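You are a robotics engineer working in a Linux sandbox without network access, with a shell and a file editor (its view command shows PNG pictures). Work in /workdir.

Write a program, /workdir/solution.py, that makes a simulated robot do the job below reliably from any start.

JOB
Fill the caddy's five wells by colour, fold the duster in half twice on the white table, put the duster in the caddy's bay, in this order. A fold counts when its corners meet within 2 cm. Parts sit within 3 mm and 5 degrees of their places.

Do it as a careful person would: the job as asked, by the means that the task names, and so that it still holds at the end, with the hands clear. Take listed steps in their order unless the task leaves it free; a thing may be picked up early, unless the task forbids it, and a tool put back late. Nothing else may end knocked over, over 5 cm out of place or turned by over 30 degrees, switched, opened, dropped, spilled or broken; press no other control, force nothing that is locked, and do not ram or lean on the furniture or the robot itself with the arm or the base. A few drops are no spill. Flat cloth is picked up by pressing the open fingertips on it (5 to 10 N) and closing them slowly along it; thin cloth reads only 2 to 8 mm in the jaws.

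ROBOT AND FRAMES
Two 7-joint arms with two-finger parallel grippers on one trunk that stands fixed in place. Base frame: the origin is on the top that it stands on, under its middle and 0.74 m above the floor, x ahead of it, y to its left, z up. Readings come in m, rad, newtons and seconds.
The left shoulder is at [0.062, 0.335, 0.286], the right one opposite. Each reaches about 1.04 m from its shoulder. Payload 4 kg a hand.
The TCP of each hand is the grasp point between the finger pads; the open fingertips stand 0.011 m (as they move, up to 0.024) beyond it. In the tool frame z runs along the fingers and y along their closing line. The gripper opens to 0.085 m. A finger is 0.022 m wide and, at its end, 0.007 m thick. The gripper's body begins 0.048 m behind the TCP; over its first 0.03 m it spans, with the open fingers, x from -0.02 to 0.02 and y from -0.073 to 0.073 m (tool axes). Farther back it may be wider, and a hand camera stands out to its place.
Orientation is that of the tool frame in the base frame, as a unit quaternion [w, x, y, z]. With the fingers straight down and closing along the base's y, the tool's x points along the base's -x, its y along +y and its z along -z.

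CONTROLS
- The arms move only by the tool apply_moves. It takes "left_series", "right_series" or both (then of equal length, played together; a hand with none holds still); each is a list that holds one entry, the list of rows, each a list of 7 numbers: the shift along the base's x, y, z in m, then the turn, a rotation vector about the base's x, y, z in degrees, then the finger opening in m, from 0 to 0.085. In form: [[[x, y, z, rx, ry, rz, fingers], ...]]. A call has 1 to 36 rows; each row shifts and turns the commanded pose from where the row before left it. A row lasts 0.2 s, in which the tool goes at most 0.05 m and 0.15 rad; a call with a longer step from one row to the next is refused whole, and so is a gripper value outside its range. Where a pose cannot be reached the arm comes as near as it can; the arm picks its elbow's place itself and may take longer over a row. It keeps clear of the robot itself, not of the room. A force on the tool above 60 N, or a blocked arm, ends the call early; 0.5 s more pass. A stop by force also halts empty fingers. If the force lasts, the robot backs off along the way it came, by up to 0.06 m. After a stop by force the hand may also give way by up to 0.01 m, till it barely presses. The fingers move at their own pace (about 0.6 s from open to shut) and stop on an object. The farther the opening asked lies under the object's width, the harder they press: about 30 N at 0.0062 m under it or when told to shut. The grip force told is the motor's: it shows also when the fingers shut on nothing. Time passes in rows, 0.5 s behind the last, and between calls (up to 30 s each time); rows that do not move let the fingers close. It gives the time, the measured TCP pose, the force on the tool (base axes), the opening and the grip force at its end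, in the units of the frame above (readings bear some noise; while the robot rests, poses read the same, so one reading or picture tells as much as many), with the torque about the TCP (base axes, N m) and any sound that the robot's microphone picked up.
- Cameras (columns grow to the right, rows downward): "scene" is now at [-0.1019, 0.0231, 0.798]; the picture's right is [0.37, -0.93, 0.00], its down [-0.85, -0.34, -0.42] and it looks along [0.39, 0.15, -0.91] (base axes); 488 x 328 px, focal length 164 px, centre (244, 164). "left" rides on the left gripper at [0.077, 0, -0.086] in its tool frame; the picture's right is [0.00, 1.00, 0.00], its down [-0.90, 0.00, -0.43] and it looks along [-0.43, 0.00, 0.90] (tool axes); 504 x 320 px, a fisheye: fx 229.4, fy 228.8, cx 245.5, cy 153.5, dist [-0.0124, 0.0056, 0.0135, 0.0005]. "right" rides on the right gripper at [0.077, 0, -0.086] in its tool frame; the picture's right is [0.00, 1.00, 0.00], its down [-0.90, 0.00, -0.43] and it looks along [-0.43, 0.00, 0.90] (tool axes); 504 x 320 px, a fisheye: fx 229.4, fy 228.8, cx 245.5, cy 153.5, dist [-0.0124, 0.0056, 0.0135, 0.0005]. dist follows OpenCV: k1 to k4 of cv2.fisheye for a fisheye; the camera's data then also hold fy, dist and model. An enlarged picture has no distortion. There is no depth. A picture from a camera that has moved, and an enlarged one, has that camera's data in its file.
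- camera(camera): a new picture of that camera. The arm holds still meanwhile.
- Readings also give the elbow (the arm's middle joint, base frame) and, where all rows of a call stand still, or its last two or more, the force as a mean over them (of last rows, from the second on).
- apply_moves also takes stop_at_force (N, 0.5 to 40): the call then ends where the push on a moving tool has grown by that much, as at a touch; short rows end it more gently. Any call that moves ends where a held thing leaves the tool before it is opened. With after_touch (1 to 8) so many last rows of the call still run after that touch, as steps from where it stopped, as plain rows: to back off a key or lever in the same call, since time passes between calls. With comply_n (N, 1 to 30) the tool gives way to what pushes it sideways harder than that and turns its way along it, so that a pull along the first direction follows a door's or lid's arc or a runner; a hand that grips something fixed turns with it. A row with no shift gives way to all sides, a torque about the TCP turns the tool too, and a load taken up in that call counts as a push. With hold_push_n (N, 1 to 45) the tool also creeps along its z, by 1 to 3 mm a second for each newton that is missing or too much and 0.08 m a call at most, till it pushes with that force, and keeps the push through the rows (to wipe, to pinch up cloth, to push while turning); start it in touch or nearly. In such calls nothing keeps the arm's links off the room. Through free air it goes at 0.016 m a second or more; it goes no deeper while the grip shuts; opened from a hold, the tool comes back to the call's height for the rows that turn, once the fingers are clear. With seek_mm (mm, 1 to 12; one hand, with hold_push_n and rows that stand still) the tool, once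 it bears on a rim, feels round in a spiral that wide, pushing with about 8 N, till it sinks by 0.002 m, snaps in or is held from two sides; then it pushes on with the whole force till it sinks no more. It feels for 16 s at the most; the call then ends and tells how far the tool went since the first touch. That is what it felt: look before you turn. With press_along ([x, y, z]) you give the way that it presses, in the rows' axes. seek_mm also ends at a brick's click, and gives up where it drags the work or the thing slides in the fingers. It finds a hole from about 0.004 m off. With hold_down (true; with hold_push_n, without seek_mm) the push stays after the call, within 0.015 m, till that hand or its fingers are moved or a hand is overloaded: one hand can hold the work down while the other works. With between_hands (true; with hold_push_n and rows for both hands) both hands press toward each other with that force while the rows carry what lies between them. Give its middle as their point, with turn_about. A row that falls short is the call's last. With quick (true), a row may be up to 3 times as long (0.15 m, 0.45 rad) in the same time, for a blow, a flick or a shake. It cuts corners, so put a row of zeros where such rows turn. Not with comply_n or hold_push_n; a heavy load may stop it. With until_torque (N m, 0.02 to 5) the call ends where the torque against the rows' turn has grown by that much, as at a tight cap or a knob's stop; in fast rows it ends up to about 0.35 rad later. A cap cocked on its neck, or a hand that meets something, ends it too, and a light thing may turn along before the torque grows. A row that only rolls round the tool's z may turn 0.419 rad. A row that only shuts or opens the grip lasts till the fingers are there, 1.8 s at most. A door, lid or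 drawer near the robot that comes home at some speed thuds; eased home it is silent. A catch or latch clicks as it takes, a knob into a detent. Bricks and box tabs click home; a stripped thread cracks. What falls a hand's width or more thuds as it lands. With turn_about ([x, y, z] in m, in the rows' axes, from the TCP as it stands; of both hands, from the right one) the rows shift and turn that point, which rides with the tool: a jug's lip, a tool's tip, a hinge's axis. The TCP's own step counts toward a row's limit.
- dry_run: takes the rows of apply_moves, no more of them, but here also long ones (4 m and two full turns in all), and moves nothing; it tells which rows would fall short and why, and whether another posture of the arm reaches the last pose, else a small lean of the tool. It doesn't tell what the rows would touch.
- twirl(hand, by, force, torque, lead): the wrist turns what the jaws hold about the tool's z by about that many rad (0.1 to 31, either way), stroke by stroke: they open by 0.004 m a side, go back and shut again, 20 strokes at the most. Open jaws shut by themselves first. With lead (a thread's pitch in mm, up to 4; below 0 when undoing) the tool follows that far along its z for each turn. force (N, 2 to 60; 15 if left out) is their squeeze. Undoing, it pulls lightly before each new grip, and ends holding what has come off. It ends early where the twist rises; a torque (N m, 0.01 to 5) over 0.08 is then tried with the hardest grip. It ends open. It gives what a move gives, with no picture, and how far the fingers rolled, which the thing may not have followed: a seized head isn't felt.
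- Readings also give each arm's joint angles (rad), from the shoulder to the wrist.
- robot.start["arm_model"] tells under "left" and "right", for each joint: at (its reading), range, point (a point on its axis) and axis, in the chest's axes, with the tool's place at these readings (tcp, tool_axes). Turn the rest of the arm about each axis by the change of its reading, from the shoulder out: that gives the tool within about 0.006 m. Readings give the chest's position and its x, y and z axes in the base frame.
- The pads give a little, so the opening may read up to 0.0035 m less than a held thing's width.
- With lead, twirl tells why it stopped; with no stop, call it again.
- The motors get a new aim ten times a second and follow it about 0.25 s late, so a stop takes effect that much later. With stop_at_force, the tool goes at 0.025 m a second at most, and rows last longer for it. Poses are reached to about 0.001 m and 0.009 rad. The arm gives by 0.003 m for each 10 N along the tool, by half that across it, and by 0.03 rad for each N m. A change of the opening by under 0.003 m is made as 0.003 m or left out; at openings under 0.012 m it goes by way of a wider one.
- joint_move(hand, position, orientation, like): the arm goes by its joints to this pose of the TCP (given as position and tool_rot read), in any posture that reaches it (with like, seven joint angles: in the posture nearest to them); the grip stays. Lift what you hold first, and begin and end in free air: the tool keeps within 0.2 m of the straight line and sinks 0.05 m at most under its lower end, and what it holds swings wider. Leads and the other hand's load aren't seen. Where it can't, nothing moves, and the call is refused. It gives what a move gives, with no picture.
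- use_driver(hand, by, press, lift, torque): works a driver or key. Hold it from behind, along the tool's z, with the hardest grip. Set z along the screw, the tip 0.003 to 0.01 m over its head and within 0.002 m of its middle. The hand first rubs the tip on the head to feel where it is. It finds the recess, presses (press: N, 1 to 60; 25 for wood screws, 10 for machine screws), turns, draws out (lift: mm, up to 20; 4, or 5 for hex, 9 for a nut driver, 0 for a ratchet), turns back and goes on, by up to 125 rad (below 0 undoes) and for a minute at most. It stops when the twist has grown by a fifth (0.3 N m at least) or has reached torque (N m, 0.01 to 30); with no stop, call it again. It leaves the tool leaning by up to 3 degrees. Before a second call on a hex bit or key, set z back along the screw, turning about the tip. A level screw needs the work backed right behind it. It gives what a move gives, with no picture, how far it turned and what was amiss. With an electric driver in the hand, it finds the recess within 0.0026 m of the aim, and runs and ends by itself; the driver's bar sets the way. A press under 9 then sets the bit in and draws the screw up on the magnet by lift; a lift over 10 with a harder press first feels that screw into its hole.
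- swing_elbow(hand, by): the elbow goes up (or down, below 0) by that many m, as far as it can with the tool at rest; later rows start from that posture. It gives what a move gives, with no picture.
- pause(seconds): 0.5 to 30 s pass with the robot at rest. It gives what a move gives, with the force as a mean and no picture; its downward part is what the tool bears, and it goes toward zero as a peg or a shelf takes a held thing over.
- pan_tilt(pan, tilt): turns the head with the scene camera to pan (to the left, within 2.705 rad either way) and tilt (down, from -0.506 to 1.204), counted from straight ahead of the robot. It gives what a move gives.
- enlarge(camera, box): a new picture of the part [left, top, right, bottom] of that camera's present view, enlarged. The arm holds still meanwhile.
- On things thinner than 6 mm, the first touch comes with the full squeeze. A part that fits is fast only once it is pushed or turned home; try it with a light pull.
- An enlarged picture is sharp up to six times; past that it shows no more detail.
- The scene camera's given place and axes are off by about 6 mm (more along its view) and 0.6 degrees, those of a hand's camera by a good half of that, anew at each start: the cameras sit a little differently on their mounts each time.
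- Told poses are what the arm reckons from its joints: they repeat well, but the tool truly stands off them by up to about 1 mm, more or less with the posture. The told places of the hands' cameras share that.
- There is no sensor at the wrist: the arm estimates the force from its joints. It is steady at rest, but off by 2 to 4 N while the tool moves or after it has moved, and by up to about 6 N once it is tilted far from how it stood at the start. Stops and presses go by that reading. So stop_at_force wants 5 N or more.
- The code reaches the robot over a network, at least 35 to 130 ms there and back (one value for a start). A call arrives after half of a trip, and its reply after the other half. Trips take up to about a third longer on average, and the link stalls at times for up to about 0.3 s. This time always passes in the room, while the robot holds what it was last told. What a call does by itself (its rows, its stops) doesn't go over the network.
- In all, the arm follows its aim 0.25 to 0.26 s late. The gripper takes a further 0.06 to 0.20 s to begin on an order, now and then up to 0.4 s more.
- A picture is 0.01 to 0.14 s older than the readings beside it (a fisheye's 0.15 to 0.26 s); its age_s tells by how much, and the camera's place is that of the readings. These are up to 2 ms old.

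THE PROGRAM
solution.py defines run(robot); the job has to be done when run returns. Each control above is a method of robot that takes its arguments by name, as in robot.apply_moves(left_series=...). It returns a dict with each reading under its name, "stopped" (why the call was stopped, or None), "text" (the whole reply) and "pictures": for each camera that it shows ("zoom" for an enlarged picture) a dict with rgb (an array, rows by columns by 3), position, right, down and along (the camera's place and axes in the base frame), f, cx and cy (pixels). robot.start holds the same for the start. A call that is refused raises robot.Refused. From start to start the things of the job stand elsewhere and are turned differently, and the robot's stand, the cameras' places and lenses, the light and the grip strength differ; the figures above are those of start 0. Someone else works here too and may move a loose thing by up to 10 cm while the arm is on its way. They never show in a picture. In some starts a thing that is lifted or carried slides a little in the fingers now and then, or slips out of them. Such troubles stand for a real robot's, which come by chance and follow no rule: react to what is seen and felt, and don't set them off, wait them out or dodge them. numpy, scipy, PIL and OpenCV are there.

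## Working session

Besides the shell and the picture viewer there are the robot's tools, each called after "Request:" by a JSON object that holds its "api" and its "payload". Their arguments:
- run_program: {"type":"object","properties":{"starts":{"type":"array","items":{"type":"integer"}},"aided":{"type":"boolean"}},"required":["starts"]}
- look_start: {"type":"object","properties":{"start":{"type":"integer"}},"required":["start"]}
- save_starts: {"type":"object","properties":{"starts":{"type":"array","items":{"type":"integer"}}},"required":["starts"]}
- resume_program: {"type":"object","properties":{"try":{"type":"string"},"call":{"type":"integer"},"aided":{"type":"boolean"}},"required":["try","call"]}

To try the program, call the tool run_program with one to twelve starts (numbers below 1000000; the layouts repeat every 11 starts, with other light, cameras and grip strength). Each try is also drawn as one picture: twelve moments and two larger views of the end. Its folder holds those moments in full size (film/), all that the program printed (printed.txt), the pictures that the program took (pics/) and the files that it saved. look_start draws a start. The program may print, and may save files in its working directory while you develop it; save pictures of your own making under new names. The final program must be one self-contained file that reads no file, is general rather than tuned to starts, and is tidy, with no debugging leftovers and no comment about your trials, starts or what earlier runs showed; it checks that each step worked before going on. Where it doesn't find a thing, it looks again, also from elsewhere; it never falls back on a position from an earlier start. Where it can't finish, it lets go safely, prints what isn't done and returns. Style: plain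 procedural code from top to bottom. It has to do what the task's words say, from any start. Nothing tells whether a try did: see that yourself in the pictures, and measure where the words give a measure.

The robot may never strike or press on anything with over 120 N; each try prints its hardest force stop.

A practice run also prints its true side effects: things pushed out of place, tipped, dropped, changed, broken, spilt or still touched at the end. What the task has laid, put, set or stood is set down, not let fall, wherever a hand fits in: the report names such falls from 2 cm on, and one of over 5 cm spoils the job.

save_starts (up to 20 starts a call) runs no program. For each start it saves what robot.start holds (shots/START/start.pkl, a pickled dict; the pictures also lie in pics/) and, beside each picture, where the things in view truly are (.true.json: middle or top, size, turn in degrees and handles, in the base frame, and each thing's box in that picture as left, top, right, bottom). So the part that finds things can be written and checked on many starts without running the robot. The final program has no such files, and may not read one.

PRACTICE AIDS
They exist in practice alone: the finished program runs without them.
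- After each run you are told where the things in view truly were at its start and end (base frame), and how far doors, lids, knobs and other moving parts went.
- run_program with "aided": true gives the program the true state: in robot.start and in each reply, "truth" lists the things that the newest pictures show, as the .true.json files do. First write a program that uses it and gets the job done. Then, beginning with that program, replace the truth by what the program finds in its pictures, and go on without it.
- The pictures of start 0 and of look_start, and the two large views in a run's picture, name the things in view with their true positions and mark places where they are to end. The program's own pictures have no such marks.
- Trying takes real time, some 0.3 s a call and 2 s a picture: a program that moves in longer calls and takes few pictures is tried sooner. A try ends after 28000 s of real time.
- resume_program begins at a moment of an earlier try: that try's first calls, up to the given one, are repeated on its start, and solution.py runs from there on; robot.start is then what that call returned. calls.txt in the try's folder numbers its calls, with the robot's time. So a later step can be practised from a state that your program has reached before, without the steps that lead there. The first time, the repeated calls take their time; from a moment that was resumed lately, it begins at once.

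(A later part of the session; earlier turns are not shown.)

```bash
cd /workdir && wc -l src/*.py && cat src/i_fold.py
```

```text
    55 src/a_head.py
   431 src/b_arm.py
   161 src/c_see.py
   141 src/d_table.py
   300 src/e_find.py
   433 src/f_wells.py
   297 src/g_duster.py
   395 src/h_cloth.py
   638 src/i_fold.py
    60 src/z_run.py
  2911 total
# ---------------------------------------------------------------- spreading the duster
# A site is a place to pinch: its spot, the heading from the outer finger to the inner one, which stays
# where it is, the turn that lines the pinch up afterwards, and whether it takes a corner.


def end_site(seen, run, sign, angle):
    """The site nearest to a stretch of hem's first (sign 1) or last end (-1) that closes at angle to the hem, or None."""
    points, ways, free = run["points"][::sign], sign * run["ways"][::sign], run["free"][::sign]
    tips = [corner["tip"] for corner in seen["corners"] if corner["clear"] > 0.8 and np.linalg.norm(corner["tip"] - points[0]) < 0.035
            and corner["inward"] @ toward(heading(ways[0]) + 45 * sign) > 0.9]
    extra = int(np.linalg.norm(points[0] - tips[0]) / PACE) if tips else 0
    if tips:
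        points = np.vstack([np.linspace(tips[0], points[0], extra, endpoint=False), points])
        ways, free = np.pad(ways, ((extra, 0), (0, 0)), "edge"), np.pad(free, (extra, 0), "edge")
    along, inward = PINCH * toward(angle)
    count = int(along / PACE)
    first, inside = (4, 0.009) if tips and angle == 45 else (8 if tips else 5, 0.015)
    for k in range(first, len(points) - count - 4):
        if free[k - 4:k + count + 5].min() > 0.025 + inward:
            way, closing = ways[k + count // 2], heading(ways[k + count // 2]) + sign * angle
            return {"spot": points[k] + (inside if k < 6 else 0.015) * sign * left_of(way) + PINCH / 2 * toward(closing), "closing": closing, "way": way,
                    "corner": bool(tips) and k < 12, "start": (k - extra) * PACE, "used": along, "angle": angle}
    return None


def hem_holds(seen, runs):
    """Pairs of sites on one stretch of hem, with the span of cloth between them, the most promising first."""
    holds = []
    for run in runs:
        ends = ([end_site(seen, run, sign, angle) for angle in (0, 20, 45)] for sign in (1, -1))
        options = []
        for a, b in itertools.product(*([site for site in sites if site] for sites in ends)):
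            length, chord = len(run["points"]) * PACE - a["start"] - b["start"], b["spot"] - a["spot"]
            span = min(length - a["used"] - b["used"] - 0.006, np.linalg.norm(chord) + 0.01)
            merit = length + sum(0.08 * site["corner"] - 0.0003 * abs(site["angle"] - 45 * site["corner"]) for site in (a, b))
            if span > (0.115 if a["corner"] or b["corner"] else 0.15):
                sites = [dict(site, twist=wrap(heading(sign * chord) - heading(site["way"]))) for site, sign in ((a, 1), (b, -1))]
                options.append((merit, sites, span))
        holds += sorted(options, key=lambda hold: -hold[0])[:3]
    return [hold[1:] for hold in sorted(holds, key=lambda hold: -hold[0])]


def corner_holds(seen):
    """Pairs of sites at two neighbouring corners, with the span of cloth between them; first those from which whole sides hang."""
    cloth, holds = seen["places"][seen["patch"]], []
    for pair in itertools.permutations(clear_corners(seen), 2):
        chord = pair[1]["tip"] - pair[0]["tip"]
        twists = [wrap(heading(chord) + angle - heading(corner["inward"])) for corner, angle in zip(pair, (45, 135))]
        if 0.26 < np.linalg.norm(chord) < 0.325 and np.abs(twists).max() < 25:
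            sites = [{"spot": corner["tip"] + (INSET + PINCH / 2) * corner["inward"], "closing": heading(corner["inward"]),
                      "corner": True, "twist": twist, "angle": "C"} for corner, twist in zip(pair, twists)]
            sides = [cloth[np.abs((cloth - corner["tip"]) @ unit(chord)) < 0.03] - corner["tip"] for corner in pair]
            merit = min((side @ left_of(unit(chord))).max() for side in sides)
            holds.append((merit - 0.05 * all(near_any(corner, S["laid by"]) for corner in pair), sites, SIDE - 0.081))
    return [hold[1:] for hold in sorted(holds, key=lambda hold: -hold[0])]


def rim_holds(seen, corners):
    """Pairs of sites at one of the corners and far from it on the duster's rim, with the span of cloth between them."""
    inner, shade = (ndimage.distance_transform_edt(seen["patch"]) * FINE > 0.012) * 1.0, ndimage.gaussian_filter(seen["shade"], 1)
    holds = []
    for (rank, corner), length in itertools.product(enumerate(corners), (0.24, 0.21)):
        first, offs = corner["tip"] + (INSET + 0.002 if "clear" in corner else 0.022) * corner["inward"], np.arange(-60, 61, 2)
        rays = first + np.arange(0.03, length, 0.002)[:, None, None] * toward(heading(corner["inward"]) + offs).T
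        shades = read_map(seen, shade, rays)
        offs = offs[(read_map(seen, inner, rays).min(0) > 0.5) & (np.abs(shades[2:] - shades[:-2]).max(0) < 0.16)]
        for off, order in ((offs[0], 1), (offs[-1], -1)) if len(offs) else ():
            closing = heading(corner["inward"]) + off
            sites = [{"spot": first + PINCH / 2 * toward(closing), "closing": closing, "corner": True, "twist": 0},
                     {"spot": first + (length - PINCH / 2) * toward(closing), "closing": closing + 180, "corner": False, "twist": 0}]
            holds.append((length - 0.002 * off * order - 0.1 * rank, sites[::order], length - 2 * PINCH - 0.006))
    return [hold[1:] for hold in sorted(holds, key=lambda hold: -hold[0])]


def clear_corners(seen):
    """The corners that show well enough to be pinched, the best first."""
    return sorted((corner for corner in seen["corners"] if corner["clear"] > 0.85 and corner["depth"] > 0.04),
                  key=lambda corner: -corner["clear"] - 0.15 * corner["bare"] - 4 * min(corner["depth"], 0.06))


def ends_of(seen):
    """The two ends of the duster as it lies, where its corners tend to be, the more pointed one first."""
    cloth, outline = seen["places"][seen["patch"]], outline_of(seen)[0][::4]
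    apart = np.linalg.norm(outline[:, None] - outline, axis=2)
    tips = outline[list(np.unravel_index(np.argmax(apart), apart.shape))]
    near = [cloth[np.linalg.norm(cloth - tip, axis=1) < 0.07] for tip in tips]
    return [{"tip": tips[k], "inward": unit(near[k].mean(0) - tips[k]), "depth": 0.056, "bare": 1.0}
            for k in np.argsort([len(points) for points in near])]


def near_any(corner, spots):
    return any(np.linalg.norm(corner["tip"] - spot) < 0.08 for spot in spots)


def single_sites(seen, runs):
    """Sites by which one hand can draw the duster out: corners and ends, then hem, then the cloth round its middle."""
    corners = sorted(clear_corners(seen) + ends_of(seen), key=lambda corner: corner["bare"] < 0.6 or near_any(corner, S["laid by"]))
    sites = [{"spot": corner["tip"] + (INSET + PINCH / 2 if "clear" in corner else 0.04) * corner["inward"], "closing": heading(corner["inward"]),
              "corner": True, "end": "clear" not in corner} for corner in corners]
    ends = [end_site(seen, run, sign, 0) for run in sorted(runs, key=lambda run: -len(run["points"])) for sign in (1, -1)]
    sites += sorted((site for site in ends if site), key=lambda site: not site["corner"])
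    cloth = seen["places"][ndimage.binary_erosion(seen["patch"], iterations=12)]
    middle = cloth.mean(0)
    long, short = np.linalg.svd(cloth[::20] - middle, full_matrices=False)[2]
    for way in (long, -long, short, -short):
        spot = cloth[np.argmin(np.linalg.norm(cloth - middle - 0.7 * ((cloth - middle) @ way).max() * way, axis=1))]
        sites += [{"spot": spot, "closing": heading(-way) + turn, "corner": False} for turn in (90, 0)]
    return [dict(site, twist=0) for site in sites]


def tried(sites):
    """Whether these sites have been tried in vain since the duster was last laid."""
    return any(len(earlier) == len(sites) and all(np.linalg.norm(a["spot"] - b["spot"]) < 0.01 and abs(wrap(a["closing"] - b["closing"])) < 20
                                                  for a, b in zip(earlier, sites)) for earlier in S["tried"])


def lay_by(seen, lay, sites, span=None):
    """Pinches the duster at one or two sites, lets it hang and draws it out on the table; tells if there was a way to try."""
    def as_held(grips):
        held = {hand: changed(pose, (*PINCH / 2 * jaw_line(pose, site["closing"]), 0, site["twist"]), opening=0.0)
                for (hand, pose), site in zip(grips.items(), sites)}
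        return spanned(held, span) if span else held

    leads, liked = [heading(sites[0]["spot"] - seen["places"][seen["patch"]].mean(0))], kite_headings
    if span:
        leads, liked = [heading(sites[1]["spot"] - sites[0]["spot"]) - 90], lambda grips: S["edges"][0][1] + np.array([0, 90])
    for slack, leans in ((0, (0,)), (20, (0,)), (0, (-20, 0, 20)))[:4 - len(sites)]:
        choices = pinch_choices(*((site["spot"], site["closing"], PINCH) for site in sites), slack=slack, leans=leans)
        choices = [(grips, as_held(grips)) for grips in choices]
        choices = [(grips, held) for grips, held in choices if not span or gap_between(held).min() > 0.012]
        plan = plan_lay([held for _, held in choices], leads, lay, liked) if choices else None
        if plan:
            break
    else:
        return False
    grips = next(grips for grips, held in choices if held is plan["grips"])
    inward = {hand: jaw_line(pose, site["closing"]) for (hand, pose), site in zip(grips.items(), sites)}
    trace("sites", [(site["spot"].round(3).tolist(), round(site["closing"]), site.get("angle", "e" if site.get("end") else "r" if span else None), site["corner"], round(site["twist"])) for site in sites], span, slack, leans, "OVER" if lay is OVER_EDGE else "")
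    S["tried"].append(sites)
    sweeps = {hand: -0.02 * site["corner"] * inward[hand] for hand, site in zip(grips, sites)}
    if pinch(grips, seen, 10, {hand: PINCH / 2 * way for hand, way in inward.items()}, sweeps=sweeps):
        S["shares"] = S["shares"] + [share_open(seen)] if span else []
        if follow(plan):
            S["tried"].clear()
    at_corner = [hand for hand, site in zip(grips, sites) if site["corner"] and holding(hand) and S["aim"][hand][2] < 0.06]
    others = [hand for hand in grips if hand not in at_corner and S["aim"][hand][2] < 0.06]
    if others:
        move_together({hand: changed(S["aim"][hand], z=min(S["aim"][hand][2], 0.038)) for hand in others})
        let_go(*others, opening=0.03)
    if at_corner:
        unpinch({hand: -turned(inward[hand], S["aim"][hand][3] - grips[hand][3]) for hand in at_corner}, 0.07, 0.012)
    return True


def spread(seen):
    """Makes one move toward a flat duster: by two places on its rim while that opens it further, else by one."""
    runs, shares, ends = hem_runs(seen), S["shares"] + [share_open(seen)], ends_of(seen)
    patience = 5 if shares[-1] > 0.85 else 3
    holds = []
    if len(shares) <= patience or max(shares[-patience:]) > max(shares[:-patience]) + 0.03:
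        corners = [corner for corner in clear_corners(seen) if corner["bare"] > 0.6]
        if np.linalg.norm(ends[0]["tip"] - ends[1]["tip"]) > 0.35:
            corners += [end for end in ends if not near_any(end, [corner["tip"] for corner in corners])]
        corners.sort(key=lambda corner: not near_any(corner, S["laid by"]))
        pairs = corner_holds(seen)
        holds = [(OVER_EDGE, *hold) for hold in pairs]
        for sites, span in pairs + hem_holds(seen, runs)[:9] + (rim_holds(seen, corners)[:8] if shares[-1] > 0.3 else []):
            holds += [(lay, sites, span) for lay in (OVER_EDGE, SHEET if all(site["corner"] for site in sites) else FLAPPING)]
    holds += [(KITE, [site]) for site in single_sites(seen, runs)]
    if not any(lay_by(seen, *hold) for hold in holds if not tried(hold[1])):
        if not S["tried"]:
            raise Stuck("the duster can't be pinched where it lies")
        S["tried"].clear()


# ---------------------------------------------------------------- folding the duster

def plan_first_fold(seen, corners):
    """The plan to lift a flat duster by the middles of two facing edges and lay it doubled, or None."""
    for lay in (STRIP_SWUNG, STRIP_OVER_EDGE, STRIP)[0 if S["wall"] else 1:]:
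        plans = []
        for a, b in creases_of(seen, np.array([corner["tip"] for corner in corners])):
            leads, span = heading(b["spot"] - a["spot"]) + np.array([90, -90]), np.linalg.norm(b["spot"] - a["spot"]) - 0.03
            choices = pinch_choices(*((edge["spot"] + 0.016 * edge["inward"], leads[0], 0.034) for edge in (a, b)))
            plan = plan_lay(choices, leads, lay, lambda grips: [0, 180])
            if plan:
                plans.append(dict(plan, stops=[spanned(stop, span) for stop in plan["stops"]]))
        if plans:
            return min(plans, key=lambda plan: plan["cost"])
    return None


def curled(seen, corners, grips):
    """The corners whose tips stand up, going by how they shift between the head's view and the view of the hands over the grips."""
    if not hover(grips):
        return []
    rest()
    pics, high = {hand: look(hand) for hand in grips}, []
    for corner in corners:
        pic = pics[min(grips, key=lambda hand: np.linalg.norm(grips[hand][:2] - corner["tip"]))]
        close = map_duster(pic, around(corner["tip"] + 0.03 * corner["inward"], 0.03)[:, :2], seen["level"])
        sights = [tip_shown(shown, corner) for shown in (seen, close)]
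        if all(sights):
            shift, slant = np.subtract(*sights)
            trace("curl", corner["tip"], shift @ slant / (slant @ slant), np.round(sights, 4).tolist())
            high += [dict(corner, tip=corner["meet"])] * int(shift @ slant / (slant @ slant) > 0.0095)
    return high


# The table's edge gives room for a finger under the cloth, so that a hand can take all its layers by their faces.
END_BITE, CORNER_BITE = 0.016, 0.024  # how far in from an edge and from a corner's tip the fingertips are set
DRAWN_IN = 0.01  # about how much more cloth the jaws draw in as they shut

# The fingertips' way from one end of the doubled duster to the other: share, height, how far the hand is tipped back, opening.
OVER_THE_FOLD = ((0.0, 0.02, 55, 0), (0.055, 0.042, 45, 0), (0.17, 0.072, 25, 0), (0.34, 0.112, 10, 0), (0.5, 0.135, 0, 0),
                 (0.64, 0.108, -15, 0), (0.77, 0.073, -30, 0), (0.88, 0.046, -45, 0), (1.0, 0.02, -55, 0), (1.0, 0.02, -55, 0.016))


def edgewise(spot, z, yaw, lean, out, tilt, opening):
    """The pose of that yaw and lean, tipped so that its wrist leads along out, whose lower fingertip stands at spot and z."""
    pose, tip = make_pose(spot, z, yaw, lean, opening=opening), tipping(out, tilt)
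    pose = oriented(pose, tip @ axes_of(pose))
    pose[:3] -= tip @ at(np.sign(tilt) * out * opening / 2, 0) + (0.024 - 0.013 * (opening / OPEN) ** 2) * axes_of(pose)[:, 2]
    return pose


def at_brink(spot, out):
    """Where, on the line through spot along out, a fingertip that points back along it just clears the table's edge."""
< truncated lines 241-337 >
...r on the other, watching how far the lower half is dragged along.

    Gives the way that its back then faces and which of the back's corners is the closed one, or None.
    """
    hand, out = grip["hand"], grip["out"]
    trace("fold", 2)
    trace("second", hand, grip["spot"], out, grip["tilt"], grip["lean"], grip["ahead"])
    if not (move(hand, *over_the_fold(grip, corners)[:5], step=0.015) and holding(hand)):
        return None
    stops = over_the_fold(grip, dragged(corners, out))
    if not (move(hand, *stops[5:-1], step=0.012) and holding(hand)):
        return None
    glance("over")
    move(hand, *stops[-1:] * 3, drawn_back(stops[-1]), step=0.012)
    return out, int((corners[0] - corners[3]) @ left_of(out) > 0)


def neat(seen, way, folds):
    """The corners of the duster, its back facing way, if it lies neatly folded that many times; else None."""
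    corners = folded_corners(seen, way)
    if corners is None:
        return None
    sides = sides_of(corners)
    trace("neat", folds, sides, share_open(seen))
    over = sides - np.array([SIDE / folds, SIDE / 2] * 2)
    return corners if -0.025 < over.min() and over.max() < 0.02 else None


def corner_of(corners, k):
    return {"tip": corners[k], "inward": unit(unit(corners[k - 1] - corners[k]) + unit(corners[(k + 1) % 4] - corners[k]))}


def press_down(corner):
    """Strokes the free corners of the pack flat; tells whether a hand could get at them."""
    return any(stroke(None, [corner], inset, 0, 0.036) for inset in (0.034, 0.04, 0.046, 0.054))


def corners_meet(seen, corner):
    """Whether the free corners of the pack on the table lie close enough together, if need be after a stroke."""
    gap = corner_gap(seen, corner)
    if gap > 0.016 and press_down(corner):
        gap = corner_gap(seen, corner)
    return gap < 0.02


# ---------------------------------------------------------------- into the bay

# From here on the pack's corners begin with the closed one, so that the third is the free one.
# The fingertips' way up from the table's edge: how far out, how high, and how far the hand is tipped.
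FROM_BRINK = ((0.0, 0.03, 55), (-0.015, 0.08, 45), (-0.05, 0.14, 25), (-0.11, 0.215, 0))
# Their way along a diagonal of the bay: how far the held corners are past its middle, how high, and how far the hand is tipped ahead.
ONTO_BAY = ((-0.075, 0.221, 0), (-0.074, 0.181, 10), (-0.023, 0.147, 20), (0.031, 0.095, 35), (0.068, 0.048, 45), (0.102, 0.027, 45))
BESIDE = 0.052  # how far beside the free corners the far hand holds the pack to pass it on


def holds_on_pack(corners):
    """Where the pack is held (place, way out, bite): at its free corners, or beside them where only the far hand reaches an edge."""
    tip, sides = corners[2], [unit(corners[2] - corners[k]) for k in (3, 1)]
    if len(S["edges"]) > 1:
        return [(tip, unit(sum(sides)), CORNER_BITE)]
    return [(tip - BESIDE * along, out, END_BITE) for along, out in (sides, sides[::-1])]


def way_into_bay(pose, bite, under=0):
    """The way and the stops by which the near hand, from which the pack hangs in pose, lays it in the bay; None if there is none.

    under tells on which side of the jaws the pack's underside hangs. That is laid on top, so that it gets seen too.
    """
    hand, (middle, (along, away)) = S["near"], bay_frame()
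    options = []
    for way, turn, most in itertools.product((unit(away + along), unit(away - along), unit(along - away), unit(-along - away)), (90, -90), (45, 35)):
        yaw = wound(hand, edgewise(middle, 0.1, heading(way) + turn, pose[4], way, 0, 0))[3]
        stops = [edgewise(middle + (ahead - bite) * way, z, yaw, pose[4], way, min(tilt, most), 0.0) for ahead, z, tilt in ONTO_BAY]
        poses = through(stops[0], stops[1:] + [drawn_back(stops[-1])])
        if fits(hand, np.vstack([stops[0], poses]), obstacles(duster=False), 0.04, 0.005) and gap_to_table(poses).min() > 0.01:
            options.append((abs(yaw - pose[3]) + 300 * (way @ away < 0) - 10 * most - 3 * turn * under, way, stops))
    return min(options, key=lambda option: option[0])[1:] if options else None


def passing_on(grip, tip):
    """The poses in which the far hand offers the pack, its free corners up, and the near hand takes them; None if there are none."""
    far, near, out = grip["hand"], S["near"], grip["out"]
    bite, aside = (tip - grip["spot"]) @ out, (tip - grip["spot"]) @ left_of(out)
    beside, things = np.sign(aside) * left_of(out), obstacles(duster=False)
    facing = 90 if near == "left" else -90
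    for lean, place, off in itertools.product((15, 30, 45), ((0.33, 0.0), (0.38, 0.0), (0.28, 0.0)), (0, 30, -30)):
        offer = wound(far, edgewise(place, 0.24, grip["yaw"] + facing + off - heading(beside),
                                    grip["lean"] - 45 * np.sign(toward(grip["yaw"]) @ beside), out, 0, 0))
        shift = np.array([abs(aside) - bite, abs(aside) + bite]) / np.sqrt(2)
        take = wound(near, edgewise(place + shift[0] * toward(facing + off), 0.228 + shift[1] - CORNER_BITE - DRAWN_IN, facing + off, lean, out, 0, 0))
        both = {far: np.array([offer, offer, drawn_back(offer)]), near: np.array([drawn_back(drawn_back(take)), take, take])}
        if (all(fits(hand, poses, things, 0.06) for hand, poses in both.items()) and gap_between(both).min() > 0.004
                and way_into_bay(take, CORNER_BITE + DRAWN_IN)):
            return offer, take
    return None


def plan_carry(corners, least_tilt=35):
    """The grip at the table's edge by which the pack can be taken to the bay, with the stops that lift it; or None."""
    for hold in holds_on_pack(corners):
        for grip in face_grips(*hold, least_tilt):
            hand, out = grip["hand"], grip["out"]
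            lift = [edgewise(grip["spot"] + off * out, z, grip["yaw"], grip["lean"], out, min(grip["tilt"], tilt), 0.0) for off, z, tilt in FROM_BRINK]
            if (hand == S["near"]) == (len(S["edges"]) > 1) and clear_at_brink(hand, through(grip["shut"][-1], lift)):
                if way_into_bay(lift[-1], hold[2] + DRAWN_IN) if hand == S["near"] else passing_on(grip, corners[2] + DRAWN_IN * out):
                    return dict(grip, lift=lift)
    return None


def slide_pack(seen, corners):
    return slide_to_brink(seen, corners, S["edges"][0], holds_on_pack(corners), lambda tips: plan_carry(tips, 45))


def carry_pack(hand, goal):
    """Takes the hanging pack to goal, well over the things on the table; tells whether it got there in the jaws."""
    things = obstacles(duster=False)
    things[:, 2] += 0.07 * (things[:, 3] < 0.5)
    arrived = holding(hand) and travel(hand, goal, load=0.215, least=0.24, step=0.025, things=things)
    rest()
    return arrived and holding(hand)


def pass_on(far, poses):
    """Passes the pack from the far hand to the near one in the two poses; tells whether that holds it."""
    near = S["near"]
    trace("pass", poses)
    if not carry_pack(far, poses[0]):
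        return False
    take = changed(poses[1], opening=OPEN)
    if not (travel(near, drawn_back(drawn_back(take)), least=0.3) and move(near, take, step=0.015) and holding(far)):
        return False
    peek("offered", "scene", near)
    move(near, *[changed(take, opening=opening) for opening in (0.065, 0.045, 0.03, 0.015, 0)])
    rest(1.0)
    trace("passed", width(near))
    if not holding(near):
        move(near, take, drawn_back(drawn_back(take)), step=0.015)
        return False
    opened = changed(S["aim"][far], opening=0.03)
    move(far, opened, opened, opened, drawn_back(drawn_back(opened)), step=0.015)
    peek("passed", "scene")
    park(far)
    inside = take[:2] - S["shoulder"][near][:2]
    return carry_pack(near, changed(S["aim"][near], 0.25 * unit(inside) - inside))


def carry_to_bay(corners, grip):
    """Lifts the pack by its free corners and lays it in the bay; gives the way that they face, or None."""
    hand, out = S["near"], grip["out"]
    trace("fold", 3, grip["tilt"], grip["lean"])
    tip = dragged(corners + DRAWN_IN * out, out)[2]
    bite, under = (tip - grip["spot"]) @ out, np.sign(out @ toward(grip["yaw"] + 90))
    trace("bite", bite)
    if not move(grip["hand"], *grip["lift"], step=0.015):
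        return None
    if grip["hand"] != hand:
        poses = passing_on(grip, tip)
        if not (poses and pass_on(grip["hand"], poses)):
            return None
        bite, under = CORNER_BITE + DRAWN_IN, under * np.sign(toward(poses[0][3]) @ toward(poses[1][3]))
    for _ in range(3):
        before, (way, stops) = bay_frame()[0], way_into_bay(S["aim"][hand], bite, under) or (None, None)
        if not (stops and carry_pack(hand, stops[0])):
            return None
        trace("over the bay", way, width(hand), stops[-1], "flip", under * np.sign(wrap(stops[0][3] - heading(way))))
        if not follow_caddy(look(hand)) or np.linalg.norm(bay_frame()[0] - before) < 0.005:
            break
    if not (move(hand, *stops[1:], step=0.015) and holding(hand)):
        return None
    peek("laid", hand)
    opened = changed(stops[-1], opening=0.022)
    off = drawn_back(opened)
    move(hand, opened, opened, opened, off, changed(off, z=0.13), step=0.015)
    return way


def see_in_bay():
    """Maps the duster in the bay with the near hand's camera."""
    hand = S["near"]
    if not any(view(hand, at(bay_frame()[0], 0), away, 10, (0, 30, -30, 60, -60)) for away in (0.33, 0.42)):
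        raise Stuck("the duster can't be checked in the bay")
    follow_caddy(look(hand))
    middle = bay_frame()[0]
    return map_duster(look(hand, around(middle, 0.17)), around(middle, 0.14)[:, :2], 0.012)


def lies_in_bay(way):
    """Whether the duster lies neatly folded within the bay's walls, its free corners together toward way, if need be after a stroke."""
    for stroked in (False, True):
        seen = see_in_bay()
        (middle, axes), corners = bay_frame(), neat(seen, way, 2) if seen["patch"].any() else None
        inside = np.all(np.abs((seen["places"][seen["patch"]] - middle) @ axes.T) < BAY / 2 + 0.005, axis=1)
        trace("in bay", inside.mean(), (seen["places"][seen["patch"]].mean(0) - middle) @ axes.T)
        if corners is None or inside.mean() < 0.98:
            break
        corner = corner_of(corners, np.argmax(corners @ way))
        if corner_gap(seen, corner) < 0.018:
            return True
        if stroked or not press_down(corner):
            break
    return False


# ---------------------------------------------------------------- the duster from the heap to the bay

MOST_LOOKS = 120  # one for each move with the duster


def next_look(folds):
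    """Clears the hands away and maps the duster, which has been folded that many times."""
    S["looks"] += 1
    if S["looks"] > MOST_LOOKS:
        raise Stuck("it did not come to lie neatly")
    put_down()
    seen = see_duster(0.002 + 0.003 * folds)
    trace("round", folds, share_open(seen), [] if folds else [corner["lies"] for corner in sheet_corners(seen)])
    return seen


def touch_up(seen, corners, done):
    """Draws the open duster square or smooths its corners, where that is needed and hasn't been done in vain; tells whether it did."""
    rough, (pair, lack) = [corner for corner in corners if corner["lies"] == "rough"], slackest(corners)
    trace("lack", lack, sides_of(np.array([corner["tip"] for corner in corners])))
    again = done["stretch"] and all(near_any(corner, done["stretch"][-1]) for corner in pair)
    if lack > 0.015 and len(done["stretch"]) < 2 or lack > (0.013 if again else 0.008) and not rough and len(done["stretch"]) < 6:
        done["stretch"].append([corner["tip"] for corner in pair])
        return stretch(seen, pair, lack + 0.003)
    done["smooth"] += [rough] if rough else []
    return 0 < len(rough) and len(done["smooth"]) <= 3 and treat(seen, rough, uncurl if len(done["smooth"]) == 3 else iron)


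def lay_flat():
    """Spreads the duster until it lies square with flat corners; gives how it was last seen and the plan for the first fold."""
    done = collections.defaultdict(list)
    while True:
        seen = next_look(0)
        corners, plan = sheet_corners(seen), None
        if len(corners) == 4 and all(corner["lies"] != "hidden" for corner in corners):
            if touch_up(seen, corners, done):
                continue
            if all(corner["lies"] == "flat" for corner in corners) and slackest(corners)[1] <= 0.013:
                plan = plan_first_fold(seen, corners)
        if plan:
            done["uncurl"].append(curled(seen, corners, plan["grips"]))
            if len(done["uncurl"]) > 3 or not treat(seen, done["uncurl"][-1], uncurl, (0.024, 0.032)[len(done["uncurl"]) % 2]):
                return seen, plan
        else:
            spread(seen)
            done.clear()


def take_at_brink(seen, corners, folds, plan_grip, slide_there):
    """Slides the folded duster to the table's edge and takes it there; gives where its corners lay and the grip, or None."""
    for _ in range(8):
        grip = plan_grip(corners)
        if grip is None:
            corners = slide_there(seen, corners)
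        elif take_by_faces(seen, grip):
            return corners, grip
        if corners is not None:
            seen = next_look(folds)
            corners = found_again(seen, corners)
        if corners is None:
            break
    return None


def fold_and_stow():
    """Takes the duster from wherever it lies through both folds into the bay; tells whether it lies well there."""
    seen, plan = lay_flat()
    trace("fold", 1)
    if not (pinch(plan["grips"], seen, 7) and follow(plan)):
        return False
    let_go(*HANDS)
    S["shares"] = []
    seen = next_look(1)
    strip = neat(seen, plan["way"], 1)
    if strip is None or max(corner_gap(seen, corner_of(strip, k)) for k in (2, 3)) < 0:
        return False

    taken = take_at_brink(seen, strip, 1, plan_second_fold, slide_strip)
    laid = second_fold(*taken) if taken else None
    if laid is None:
        return False
    (back, closed), seen = laid, next_look(2)
    pack = neat(seen, back, 2)
    if pack is None or not corners_meet(seen, corner_of(pack, closed + 2)):
        return False

    seen = next_look(2)
    pack = found_again(seen, pack)
    if pack is None:
        return False
    taken = take_at_brink(seen, np.roll(pack, -closed, axis=0), 2, plan_carry, slide_pack)
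    way = carry_to_bay(*taken) if taken else None
    if way is None:
        return False
    if lies_in_bay(way):
        return True
    if S["looks"] > MOST_LOOKS - 12:
        raise Stuck("it lies there, but not neatly")
    seen = see_in_bay()
    if seen["patch"].any():
        spread(seen)
    return False


def fold_duster():
    S.update({"heap": np.zeros((0, 4)), "tried": [], "shares": [], "laid by": [], "looks": 0})
    while not fold_and_stow():
        pass
    put_down()
```

```bash
cd /workdir && cat src/g_duster.py
```

```text
# ---------------------------------------------------------------- seeing the duster

SIDE = 0.309
FINE = 0.001
PACE = 0.002  # from one point of a stretch of hem to the next


def duster_patch(pic, places, z):
    """Which of the places belong to the largest orange patch on the table."""
    orange = (from_above(pic, colour_map(pic, "orange"), places, z) > 0.5) & (places[..., 0] < S["edge"] + (0.01 if S["wall"] else 0.1))
    labels, count = ndimage.label(orange)
    if not count:
        return orange
    return ndimage.binary_fill_holes(labels == 1 + np.argmax(np.bincount(labels[orange])[1:]))


def map_duster(pic, spots, z):
    """What the picture shows round the spots, seen from above: places, the duster's patch and its shade."""
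    low, high = spots.min(0) - 0.04, spots.max(0) + 0.04
    places = np.dstack(np.meshgrid(np.arange(low[0], high[0], FINE), np.arange(low[1], high[1], FINE), indexing="ij"))
    shade = np.log(from_above(pic, pic["balanced"][..., 1], places, z, 1.0) + 0.02).astype(np.float32)
    seen = {"pic": pic, "level": z, "places": places, "patch": duster_patch(pic, places, z), "shade": shade}
    return dict(seen, corners=find_corners(seen))


def see_duster(z=0.002):
    """Maps the duster with the head's camera, or with a hand's where that can't see it."""
    for hand, place in [("scene", None)] + [(h, (0.2, y)) for y in (0, 0.3, -0.3) for h in HANDS]:
        if hand == "scene" or view(hand, at(place, 0), 0.45, 10, (0, 40, -40)):
            wide = look(hand, [[x, y, 0] for x in (-0.15, 0.65) for y in (-0.6, 0.6)] if hand == "scene" else None)
            spots = MAP[duster_patch(wide, MAP, z)]
            if len(spots) > 50:
                close = look(hand, [around(spot, 0.03, z, z) for spot in spots[::5]])
                return map_duster(close, spots, z)
    raise Stuck("the duster was not found on the table")


def nudged(image, shift):
    """The map as seen shift (in cells) further on."""
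    return cv2.warpAffine(image, np.array([[1, 0, -shift[1]], [0, 1, -shift[0]]], float), image.shape[::-1],
                          borderMode=cv2.BORDER_REPLICATE)


def along_line(image, way, first, last):
    """The map's mean from first to last cells along way."""
    steps = np.arange(first, last + 1, 2)
    return sum(nudged(image, way * step) for step in steps) / len(steps)


def read_map(seen, image, spots):
    return ndimage.map_coordinates(image, np.moveaxis((spots - seen["places"][0, 0]) / FINE, -1, 0), order=1, mode="nearest")


def free_depth(seen, tip, inward):
    """How far in from a corner's tip the cloth lies smooth."""
    depths = np.arange(0.018, 0.08, 0.002)
    spots = tip + depths[:, None, None] * inward + np.linspace(-0.006, 0.006, 5)[:, None] * left_of(inward)
    shade = read_map(seen, ndimage.gaussian_filter(seen["shade"], 1.5), spots)
    rough = ((np.abs(shade - np.median(shade[:4])) > 0.2) | (read_map(seen, seen["patch"] * 1.0, spots) < 0.5)).any(1)
    return depths[np.argmax(rough)] if rough.any() else depths[-1]


def find_corners(seen):
    """The duster's corners that show, where two dark hems end at a right angle, the clearest first."""
    shade, patch = ndimage.gaussian_filter(seen["shade"], 0.8), seen["patch"].astype(np.float32)
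    turns = np.arange(0, 360, 10)
    arms = np.zeros((2, len(turns)) + patch.shape, np.float32)
    for k, turn in enumerate(turns):
        way = toward(turn)
        across = left_of(way) * 5.5
        inner, outer = nudged(shade, across) - shade, nudged(shade, -across) - shade
        hem = np.clip(np.minimum(np.minimum(inner, outer + 0.08), 0.95 - inner) / 0.28, 0, 1) * patch * nudged(patch, across)
        for side, sign in enumerate((1, -1)):
            beyond = along_line(hem, sign * way, -15, -7)
            arms[side, (k + side * 18) % 36] = along_line(hem, sign * way, 7, 25) - 0.5 * beyond
    scores = np.array([np.minimum(arms[0], np.roll(arms[1], -spread, axis=0)) - 0.04 * abs(spread - 9) for spread in (8, 9, 10)])
    best = scores.max((0, 1))
    corners = []
    for i, j in np.argwhere((best == ndimage.maximum_filter(best, 21)) & (best > 0.45)):
        spread, k = np.unravel_index(np.argmax(scores[:, :, i, j]), scores.shape[:2])
        inward = toward(turns[k] + 40 + 5 * spread)
        tip = seen["places"][i, j] - 0.0035 * inward
        outside = np.round([i, j] + 11 * toward(heading(inward) + np.array([-110, 110, 180])).T).astype(int)
        bare = 1 - patch[tuple(np.clip(outside, 0, np.array(patch.shape) - 1).T)].mean()
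        if all(np.linalg.norm(tip - corner["tip"]) > 0.01 for corner in corners):
            corners.append({"tip": tip, "inward": inward, "clear": best[i, j], "bare": bare, "depth": free_depth(seen, tip, inward)})
    return sorted(corners, key=lambda corner: -corner["clear"])


def outline_of(seen):
    """The points of the duster's outline, the way into the cloth at each, and which lie on the dark hem."""
    contours, _ = cv2.findContours(seen["patch"].astype(np.uint8), cv2.RETR_EXTERNAL, cv2.CHAIN_APPROX_NONE)
    outline = seen["places"][0, 0] + max(contours, key=len)[:, 0, ::-1] * FINE
    inward = toward(heading((np.roll(outline, -8, axis=0) - np.roll(outline, 8, axis=0)).T) + 90).T
    shades = [read_map(seen, seen["shade"], outline + depth * inward) for depth in (0.002, 0.01)]
    return outline, inward, ndimage.median_filter(shades[1] - shades[0], 9, mode="wrap") > 0.22


def hem_runs(seen):
    """The unbroken stretches of hem on the duster's outline, anticlockwise: points, ways along, and how far in it lies smooth."""
    outline = ndimage.gaussian_filter1d(outline_of(seen)[0], 2, axis=0, mode="wrap")
    length = np.append(0, np.cumsum(np.linalg.norm(np.diff(outline, axis=0), axis=1)))
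    points = np.array([np.interp(np.arange(0, length[-1], PACE), length, column) for column in outline.T]).T
    ways = toward(heading((np.roll(points, -3, axis=0) - np.roll(points, 3, axis=0)).T)).T
    spots = points + np.arange(72)[:, None, None] * FINE * left_of(ways.T).T
    shade = read_map(seen, ndimage.gaussian_filter(seen["shade"], 0.6), spots)
    step = (shade[5:11] - shade[1:7] - np.abs(shade[9:15] - shade[5:11])).max(0)
    crossed = np.median(np.abs(np.roll(shade, 1, axis=1) - np.roll(shade, -1, axis=1))[8:16], axis=0) > 0.14
    bent = np.sum(np.roll(ways, 7, axis=0) * np.roll(ways, -7, axis=0), axis=1) < 0.62
    good = ndimage.median_filter(step > 0.17, 11, mode="wrap") & ~crossed & ~bent
    rough = (np.abs(shade[12:] - shade[9:-3]) > 0.16) | (read_map(seen, seen["patch"] * 1.0, spots[12:]) < 0.5)
    free = (10 + np.where(rough.any(0), rough.argmax(0), len(rough))) * FINE
    order = np.roll(np.arange(len(good)), -np.argmin(good))
    labels, count = ndimage.label(good[order])
    runs = [order[labels == k + 1] for k in range(count)]
    return [{"points": points[run], "ways": ways[run], "free": free[run]} for run in runs if len(run) > 20]


def four_corners(seen, hemmed=False):
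    """Where the sides of a four-sided patch meet, anticlockwise: the tip and the ways to the next and the last corner.

    With hemmed, only the hem counts as a side. A corner whose sides don't show is None.
    """
    outline, inward, hem = outline_of(seen)
    box = cv2.boxPoints(cv2.minAreaRect((outline * 1000).astype(np.float32))).astype(float) / 1000
    box = box[np.argsort(heading((box - box.mean(0)).T))]
    corners = []
    for k, rough in enumerate(box):
        sides, lines = [box[k - 3] - rough, box[k - 1] - rough], []
        for side, across in (sides, sides[::-1]):
            along, off = (outline - rough) @ unit(side), (outline - rough) @ unit(across)
            near = (along > 0.025) & (along < 0.48 * np.linalg.norm(side)) & (off < 0.045) & (inward @ unit(across) > 0.9)
            points = outline[near & (hem | (not hemmed))]
            if len(points) > 0.14 * np.linalg.norm(side) / FINE:
                fit = cv2.fitLine((points * 1000).astype(np.float32), cv2.DIST_HUBER, 0, 0.01, 0.01).ravel().astype(float)
                lines.append((fit[:2] * np.sign(fit[:2] @ side), fit[2:] / 1000))
        if len(lines) < 2 or abs(lines[0][0] @ lines[1][0]) > 0.4:
            corners.append(None)
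            continue
        tip = np.linalg.solve([left_of(way) for way, _ in lines], [left_of(way) @ point for way, point in lines])
        corners.append({"tip": tip, "ways": [way for way, _ in lines]})
    return corners


def judged(seen, meet, inward):
    """The corner that belongs where two hems would meet, with how it lies: flat, rough, or hidden under the cloth."""
    tip = meet
    near = [(np.linalg.norm(corner["tip"] - tip), corner["clear"], corner["inward"] @ inward) for corner in seen["corners"]]
    outline, _, hem = outline_of(seen)
    apart = np.linalg.norm(outline - tip, axis=1)
    if any(off < 0.012 and clear > 0.9 and square_on > 0.9 for off, clear, square_on in near):
        lies, close = "flat", outline[apart < apart.min() + 0.015]
        tip = close[np.argsort(close @ inward)[:3]].mean(0)
    elif (any(off < 0.09 and clear > 0.8 or off < 0.007 for off, clear, _ in near)
          or hem[apart < apart.min() + 0.012].mean() > 0.8):
        lies = "rough"
    else:
        lies = "hidden"
    return {"tip": tip, "meet": meet, "inward": inward, "lies": lies}


def sheet_corners(seen):
    """The judged corners of a duster that lies nearly open, as far as their hems show."""
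    corners = four_corners(seen, hemmed=True) if share_open(seen) > 0.85 else []
    return [judged(seen, corner["tip"], unit(sum(corner["ways"]))) for corner in corners if corner]


def tip_shown(seen, corner):
    """Where a corner's tip shows, counted from where its hems would meet, and how far that shifts as it rises; None if they don't show."""
    eye, ways = seen["pic"]["pose"][0], np.array([turned(corner["inward"], turn) for turn in (45, -45)])
    slant = (corner["meet"] - eye[:2]) / eye[2]
    outline = (outline_of(seen)[0] - corner["meet"]) @ ways.T if seen["patch"].any() else np.zeros((0, 2))
    hems = [outline[(np.abs(outline[:, k]) < 0.015) & (np.abs(outline[:, 1 - k] - 0.055) < 0.02), k] for k in (0, 1)]
    if min(len(hem) for hem in hems) < 10:
        return None
    close = (outline[np.linalg.norm(outline, axis=1) < 0.05] - [np.median(hem) for hem in hems]) @ ways
    return close[np.argsort(close @ (0.6 * unit(slant) - corner["inward"]))[-3:]].mean(0), slant


def creases_of(seen, tips):
    """The two pairs of facing edge middles, each with the way in from there, by which a flat duster can be folded."""
    outline, middles = outline_of(seen)[0], []
    for a, b in zip(tips, np.roll(tips, -1, axis=0)):
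        middle, inward = (a + b) / 2, left_of(unit(b - a))
        near = outline[np.argsort(np.linalg.norm(outline - middle, axis=1))[:20]]
        middles.append({"spot": middle + inward * np.mean((near - middle) @ inward), "inward": inward})
    return sorted(zip(middles, middles[2:]), key=lambda pair: abs(pair[0]["inward"][0]))


def slackest(corners):
    """The two corners of the open duster that lie too close to each other by the most, and by how much."""
    tips = np.array([corner["tip"] for corner in corners])
    skew = np.linalg.norm(tips[0] - tips[2]) - np.linalg.norm(tips[1] - tips[3])
    lacks = [(SIDE - side, k, k - 3) for k, side in enumerate(sides_of(tips))] + [(0.66 * skew, 1, 3), (-0.66 * skew, 0, 2)]
    lack, a, b = max(lacks)
    return [corners[a], corners[b]], lack


def sides_of(corners):
    return np.linalg.norm(np.roll(corners, -1, axis=0) - corners, axis=1)


def share_open(seen):
    return seen["patch"].sum() * (FINE / SIDE) ** 2


def unmoved(seen):
    """Whether the head's camera shows no cloth beside the place where the duster was seen. A second alarm in a row is ignored."""
    if S.pop("alarm", False) or seen["pic"]["camera"] != "scene":
        return True
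    spots = seen["places"][seen["patch"]][::400]
    places = square(spots.mean(0), 0.33, 0.002)
    pic = look("scene", [around(spot, 0.07) for spot in spots])
    now, before = (from_above(p, colour_map(p, "orange"), places, 0.002) > 0.5 for p in (pic, seen["pic"]))
    value = from_above(pic, pic["hsv"][..., 2], places, 0.002)
    now &= value > 0.5 * np.median(value[before])
    new = now & ~ndimage.binary_dilation(before, iterations=2) & (places[..., 0] < S["edge"] - 0.005)
    new &= ndimage.binary_propagation(now & before, mask=now)
    trace("unmoved", new.sum(), now.sum())
    S["alarm"] = new.sum() >= 60
    return not S["alarm"]


def folded_corners(seen, way):
    """The corners of the folded duster, anticlockwise, first the two of the side that faces way; None if it isn't four-sided."""
    corners = four_corners(seen)
    if None in corners:
        return None
    tips = np.array([corner["tip"] for corner in corners])
    return np.roll(tips, -np.argmax((tips + np.roll(tips, -1, axis=0)) @ way), axis=0)


def moved(corners, place, turn, share=1.0):
    """The corners on that share of the way on which their middle goes to place and they turn."""
    middle = corners.mean(0)
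    return middle + share * (place - middle) + turned(corners - middle, share * turn)


def refitted(seen, corners, usable):
    """The corners of the folded duster, moved to fit the usable points of its outline; None if they don't."""
    def misses(shift):
        tips = moved(corners, shift[:2], shift[2])
        return np.min([to_segment(outline, a, b) for a, b in zip(tips, np.roll(tips, 1, axis=0))], axis=0)

    outline = outline_of(seen)[0][::3]
    outline = outline[usable(outline)]
    if len(outline) < 40:
        return None
    best = optimize.least_squares(misses, [*corners.mean(0), 0], loss="soft_l1", f_scale=0.002, x_scale=[0.001, 0.001, 0.3]).x
    trace("refit", best, np.percentile(misses(best), [50, 85, 100]), moved(corners, best[:2], best[2]).round(3).tolist())
    return moved(corners, best[:2], best[2]) if np.percentile(misses(best), 85) < 0.006 else None


def found_again(seen, corners):
    """The corners of the folded duster, which may have been slid and may hang over the table's edge; None if its shape has changed."""
    return refitted(seen, moved(corners, seen["places"][seen["patch"]].mean(0), 0), lambda points: beyond_edges(points) < -0.008)


def dragged(corners, out):
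    """The corners of the folded duster, which is held on the side of out, going by the part of it that still lies flat."""
    limit = (corners @ out).min() + 0.1
    seen = map_duster(look("scene", [around(corner, 0.05) for corner in corners]), corners, 0.005)
    tips = refitted(seen, corners, lambda points: points @ out < limit) if seen["patch"].any() else None
    return corners if tips is None else tips


def layer_gap(seen, corner):
    """How far apart the tips of the layers look at the pack's free corner. The top layer's ends where a hem or a crease begins."""
    places, patch, out = seen["places"], seen["patch"], -corner["inward"]
    red, green = (from_above(seen["pic"], seen["pic"]["balanced"][..., k], places, seen["level"]) + 0.002 for k in (0, 1))
    tint, smooth = ndimage.gaussian_filter(green / red, 0.6), ndimage.gaussian_gradient_magnitude(np.log(red + 0.02), 1.2) < 0.05
    inner = patch & (np.linalg.norm(places - corner["tip"] + 0.075 * out, axis=2) < 0.02)
    if not inner.any():
        return np.inf
    hem = patch & (tint < np.median(tint[patch]) - 0.04)
    labels, _ = ndimage.label(ndimage.binary_opening(patch & smooth & ~hem))
    top, cloth = places[labels == 1 + np.argmax(np.bincount(labels[inner], minlength=2)[1:])], places[patch]
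    end = top[np.argsort(top @ out)[-3:]].mean(0)
    hemmed = all(np.sum(np.linalg.norm(places[hem] - end - turned(0.014 * out, turn), axis=1) < 0.007) > 15 for turn in (-118, 118))
    tips = [end + 0.007 * out] + [cloth[np.argmax(cloth @ turned(out, turn))] for turn in (-32, 32)]
    trace("tips", np.array(tips).round(4).tolist(), hemmed)
    return cdist(tips, tips).max() if hemmed and cdist(tips, [corner["tip"]]).min() < 0.025 else np.inf


def corner_gap(seen, corner):
    """The gap between the layers' tips as a hand's camera sees it aslant from outside, so that standing up counts too."""
    tip, z = corner["tip"], seen["level"]
    middle = tip + 0.025 * corner["inward"]
    for off, hand in itertools.product((180, 150, 210, 120, 240), sorted(HANDS, key=lambda hand: np.linalg.norm(S["shoulder"][hand][:2] - tip))):
        if view(hand, at(tip, z), 0.22, 30, [heading(corner["inward"]) + off - heading(tip - S["shoulder"][hand][:2])]):
            seen = map_duster(look(hand, around(middle, 0.075, z, z)), around(middle, 0.02)[:, :2], z)
            break
    gap = layer_gap(seen, corner)
    trace("gap", gap, hand, off, tip, corner["inward"])
    return gap
```

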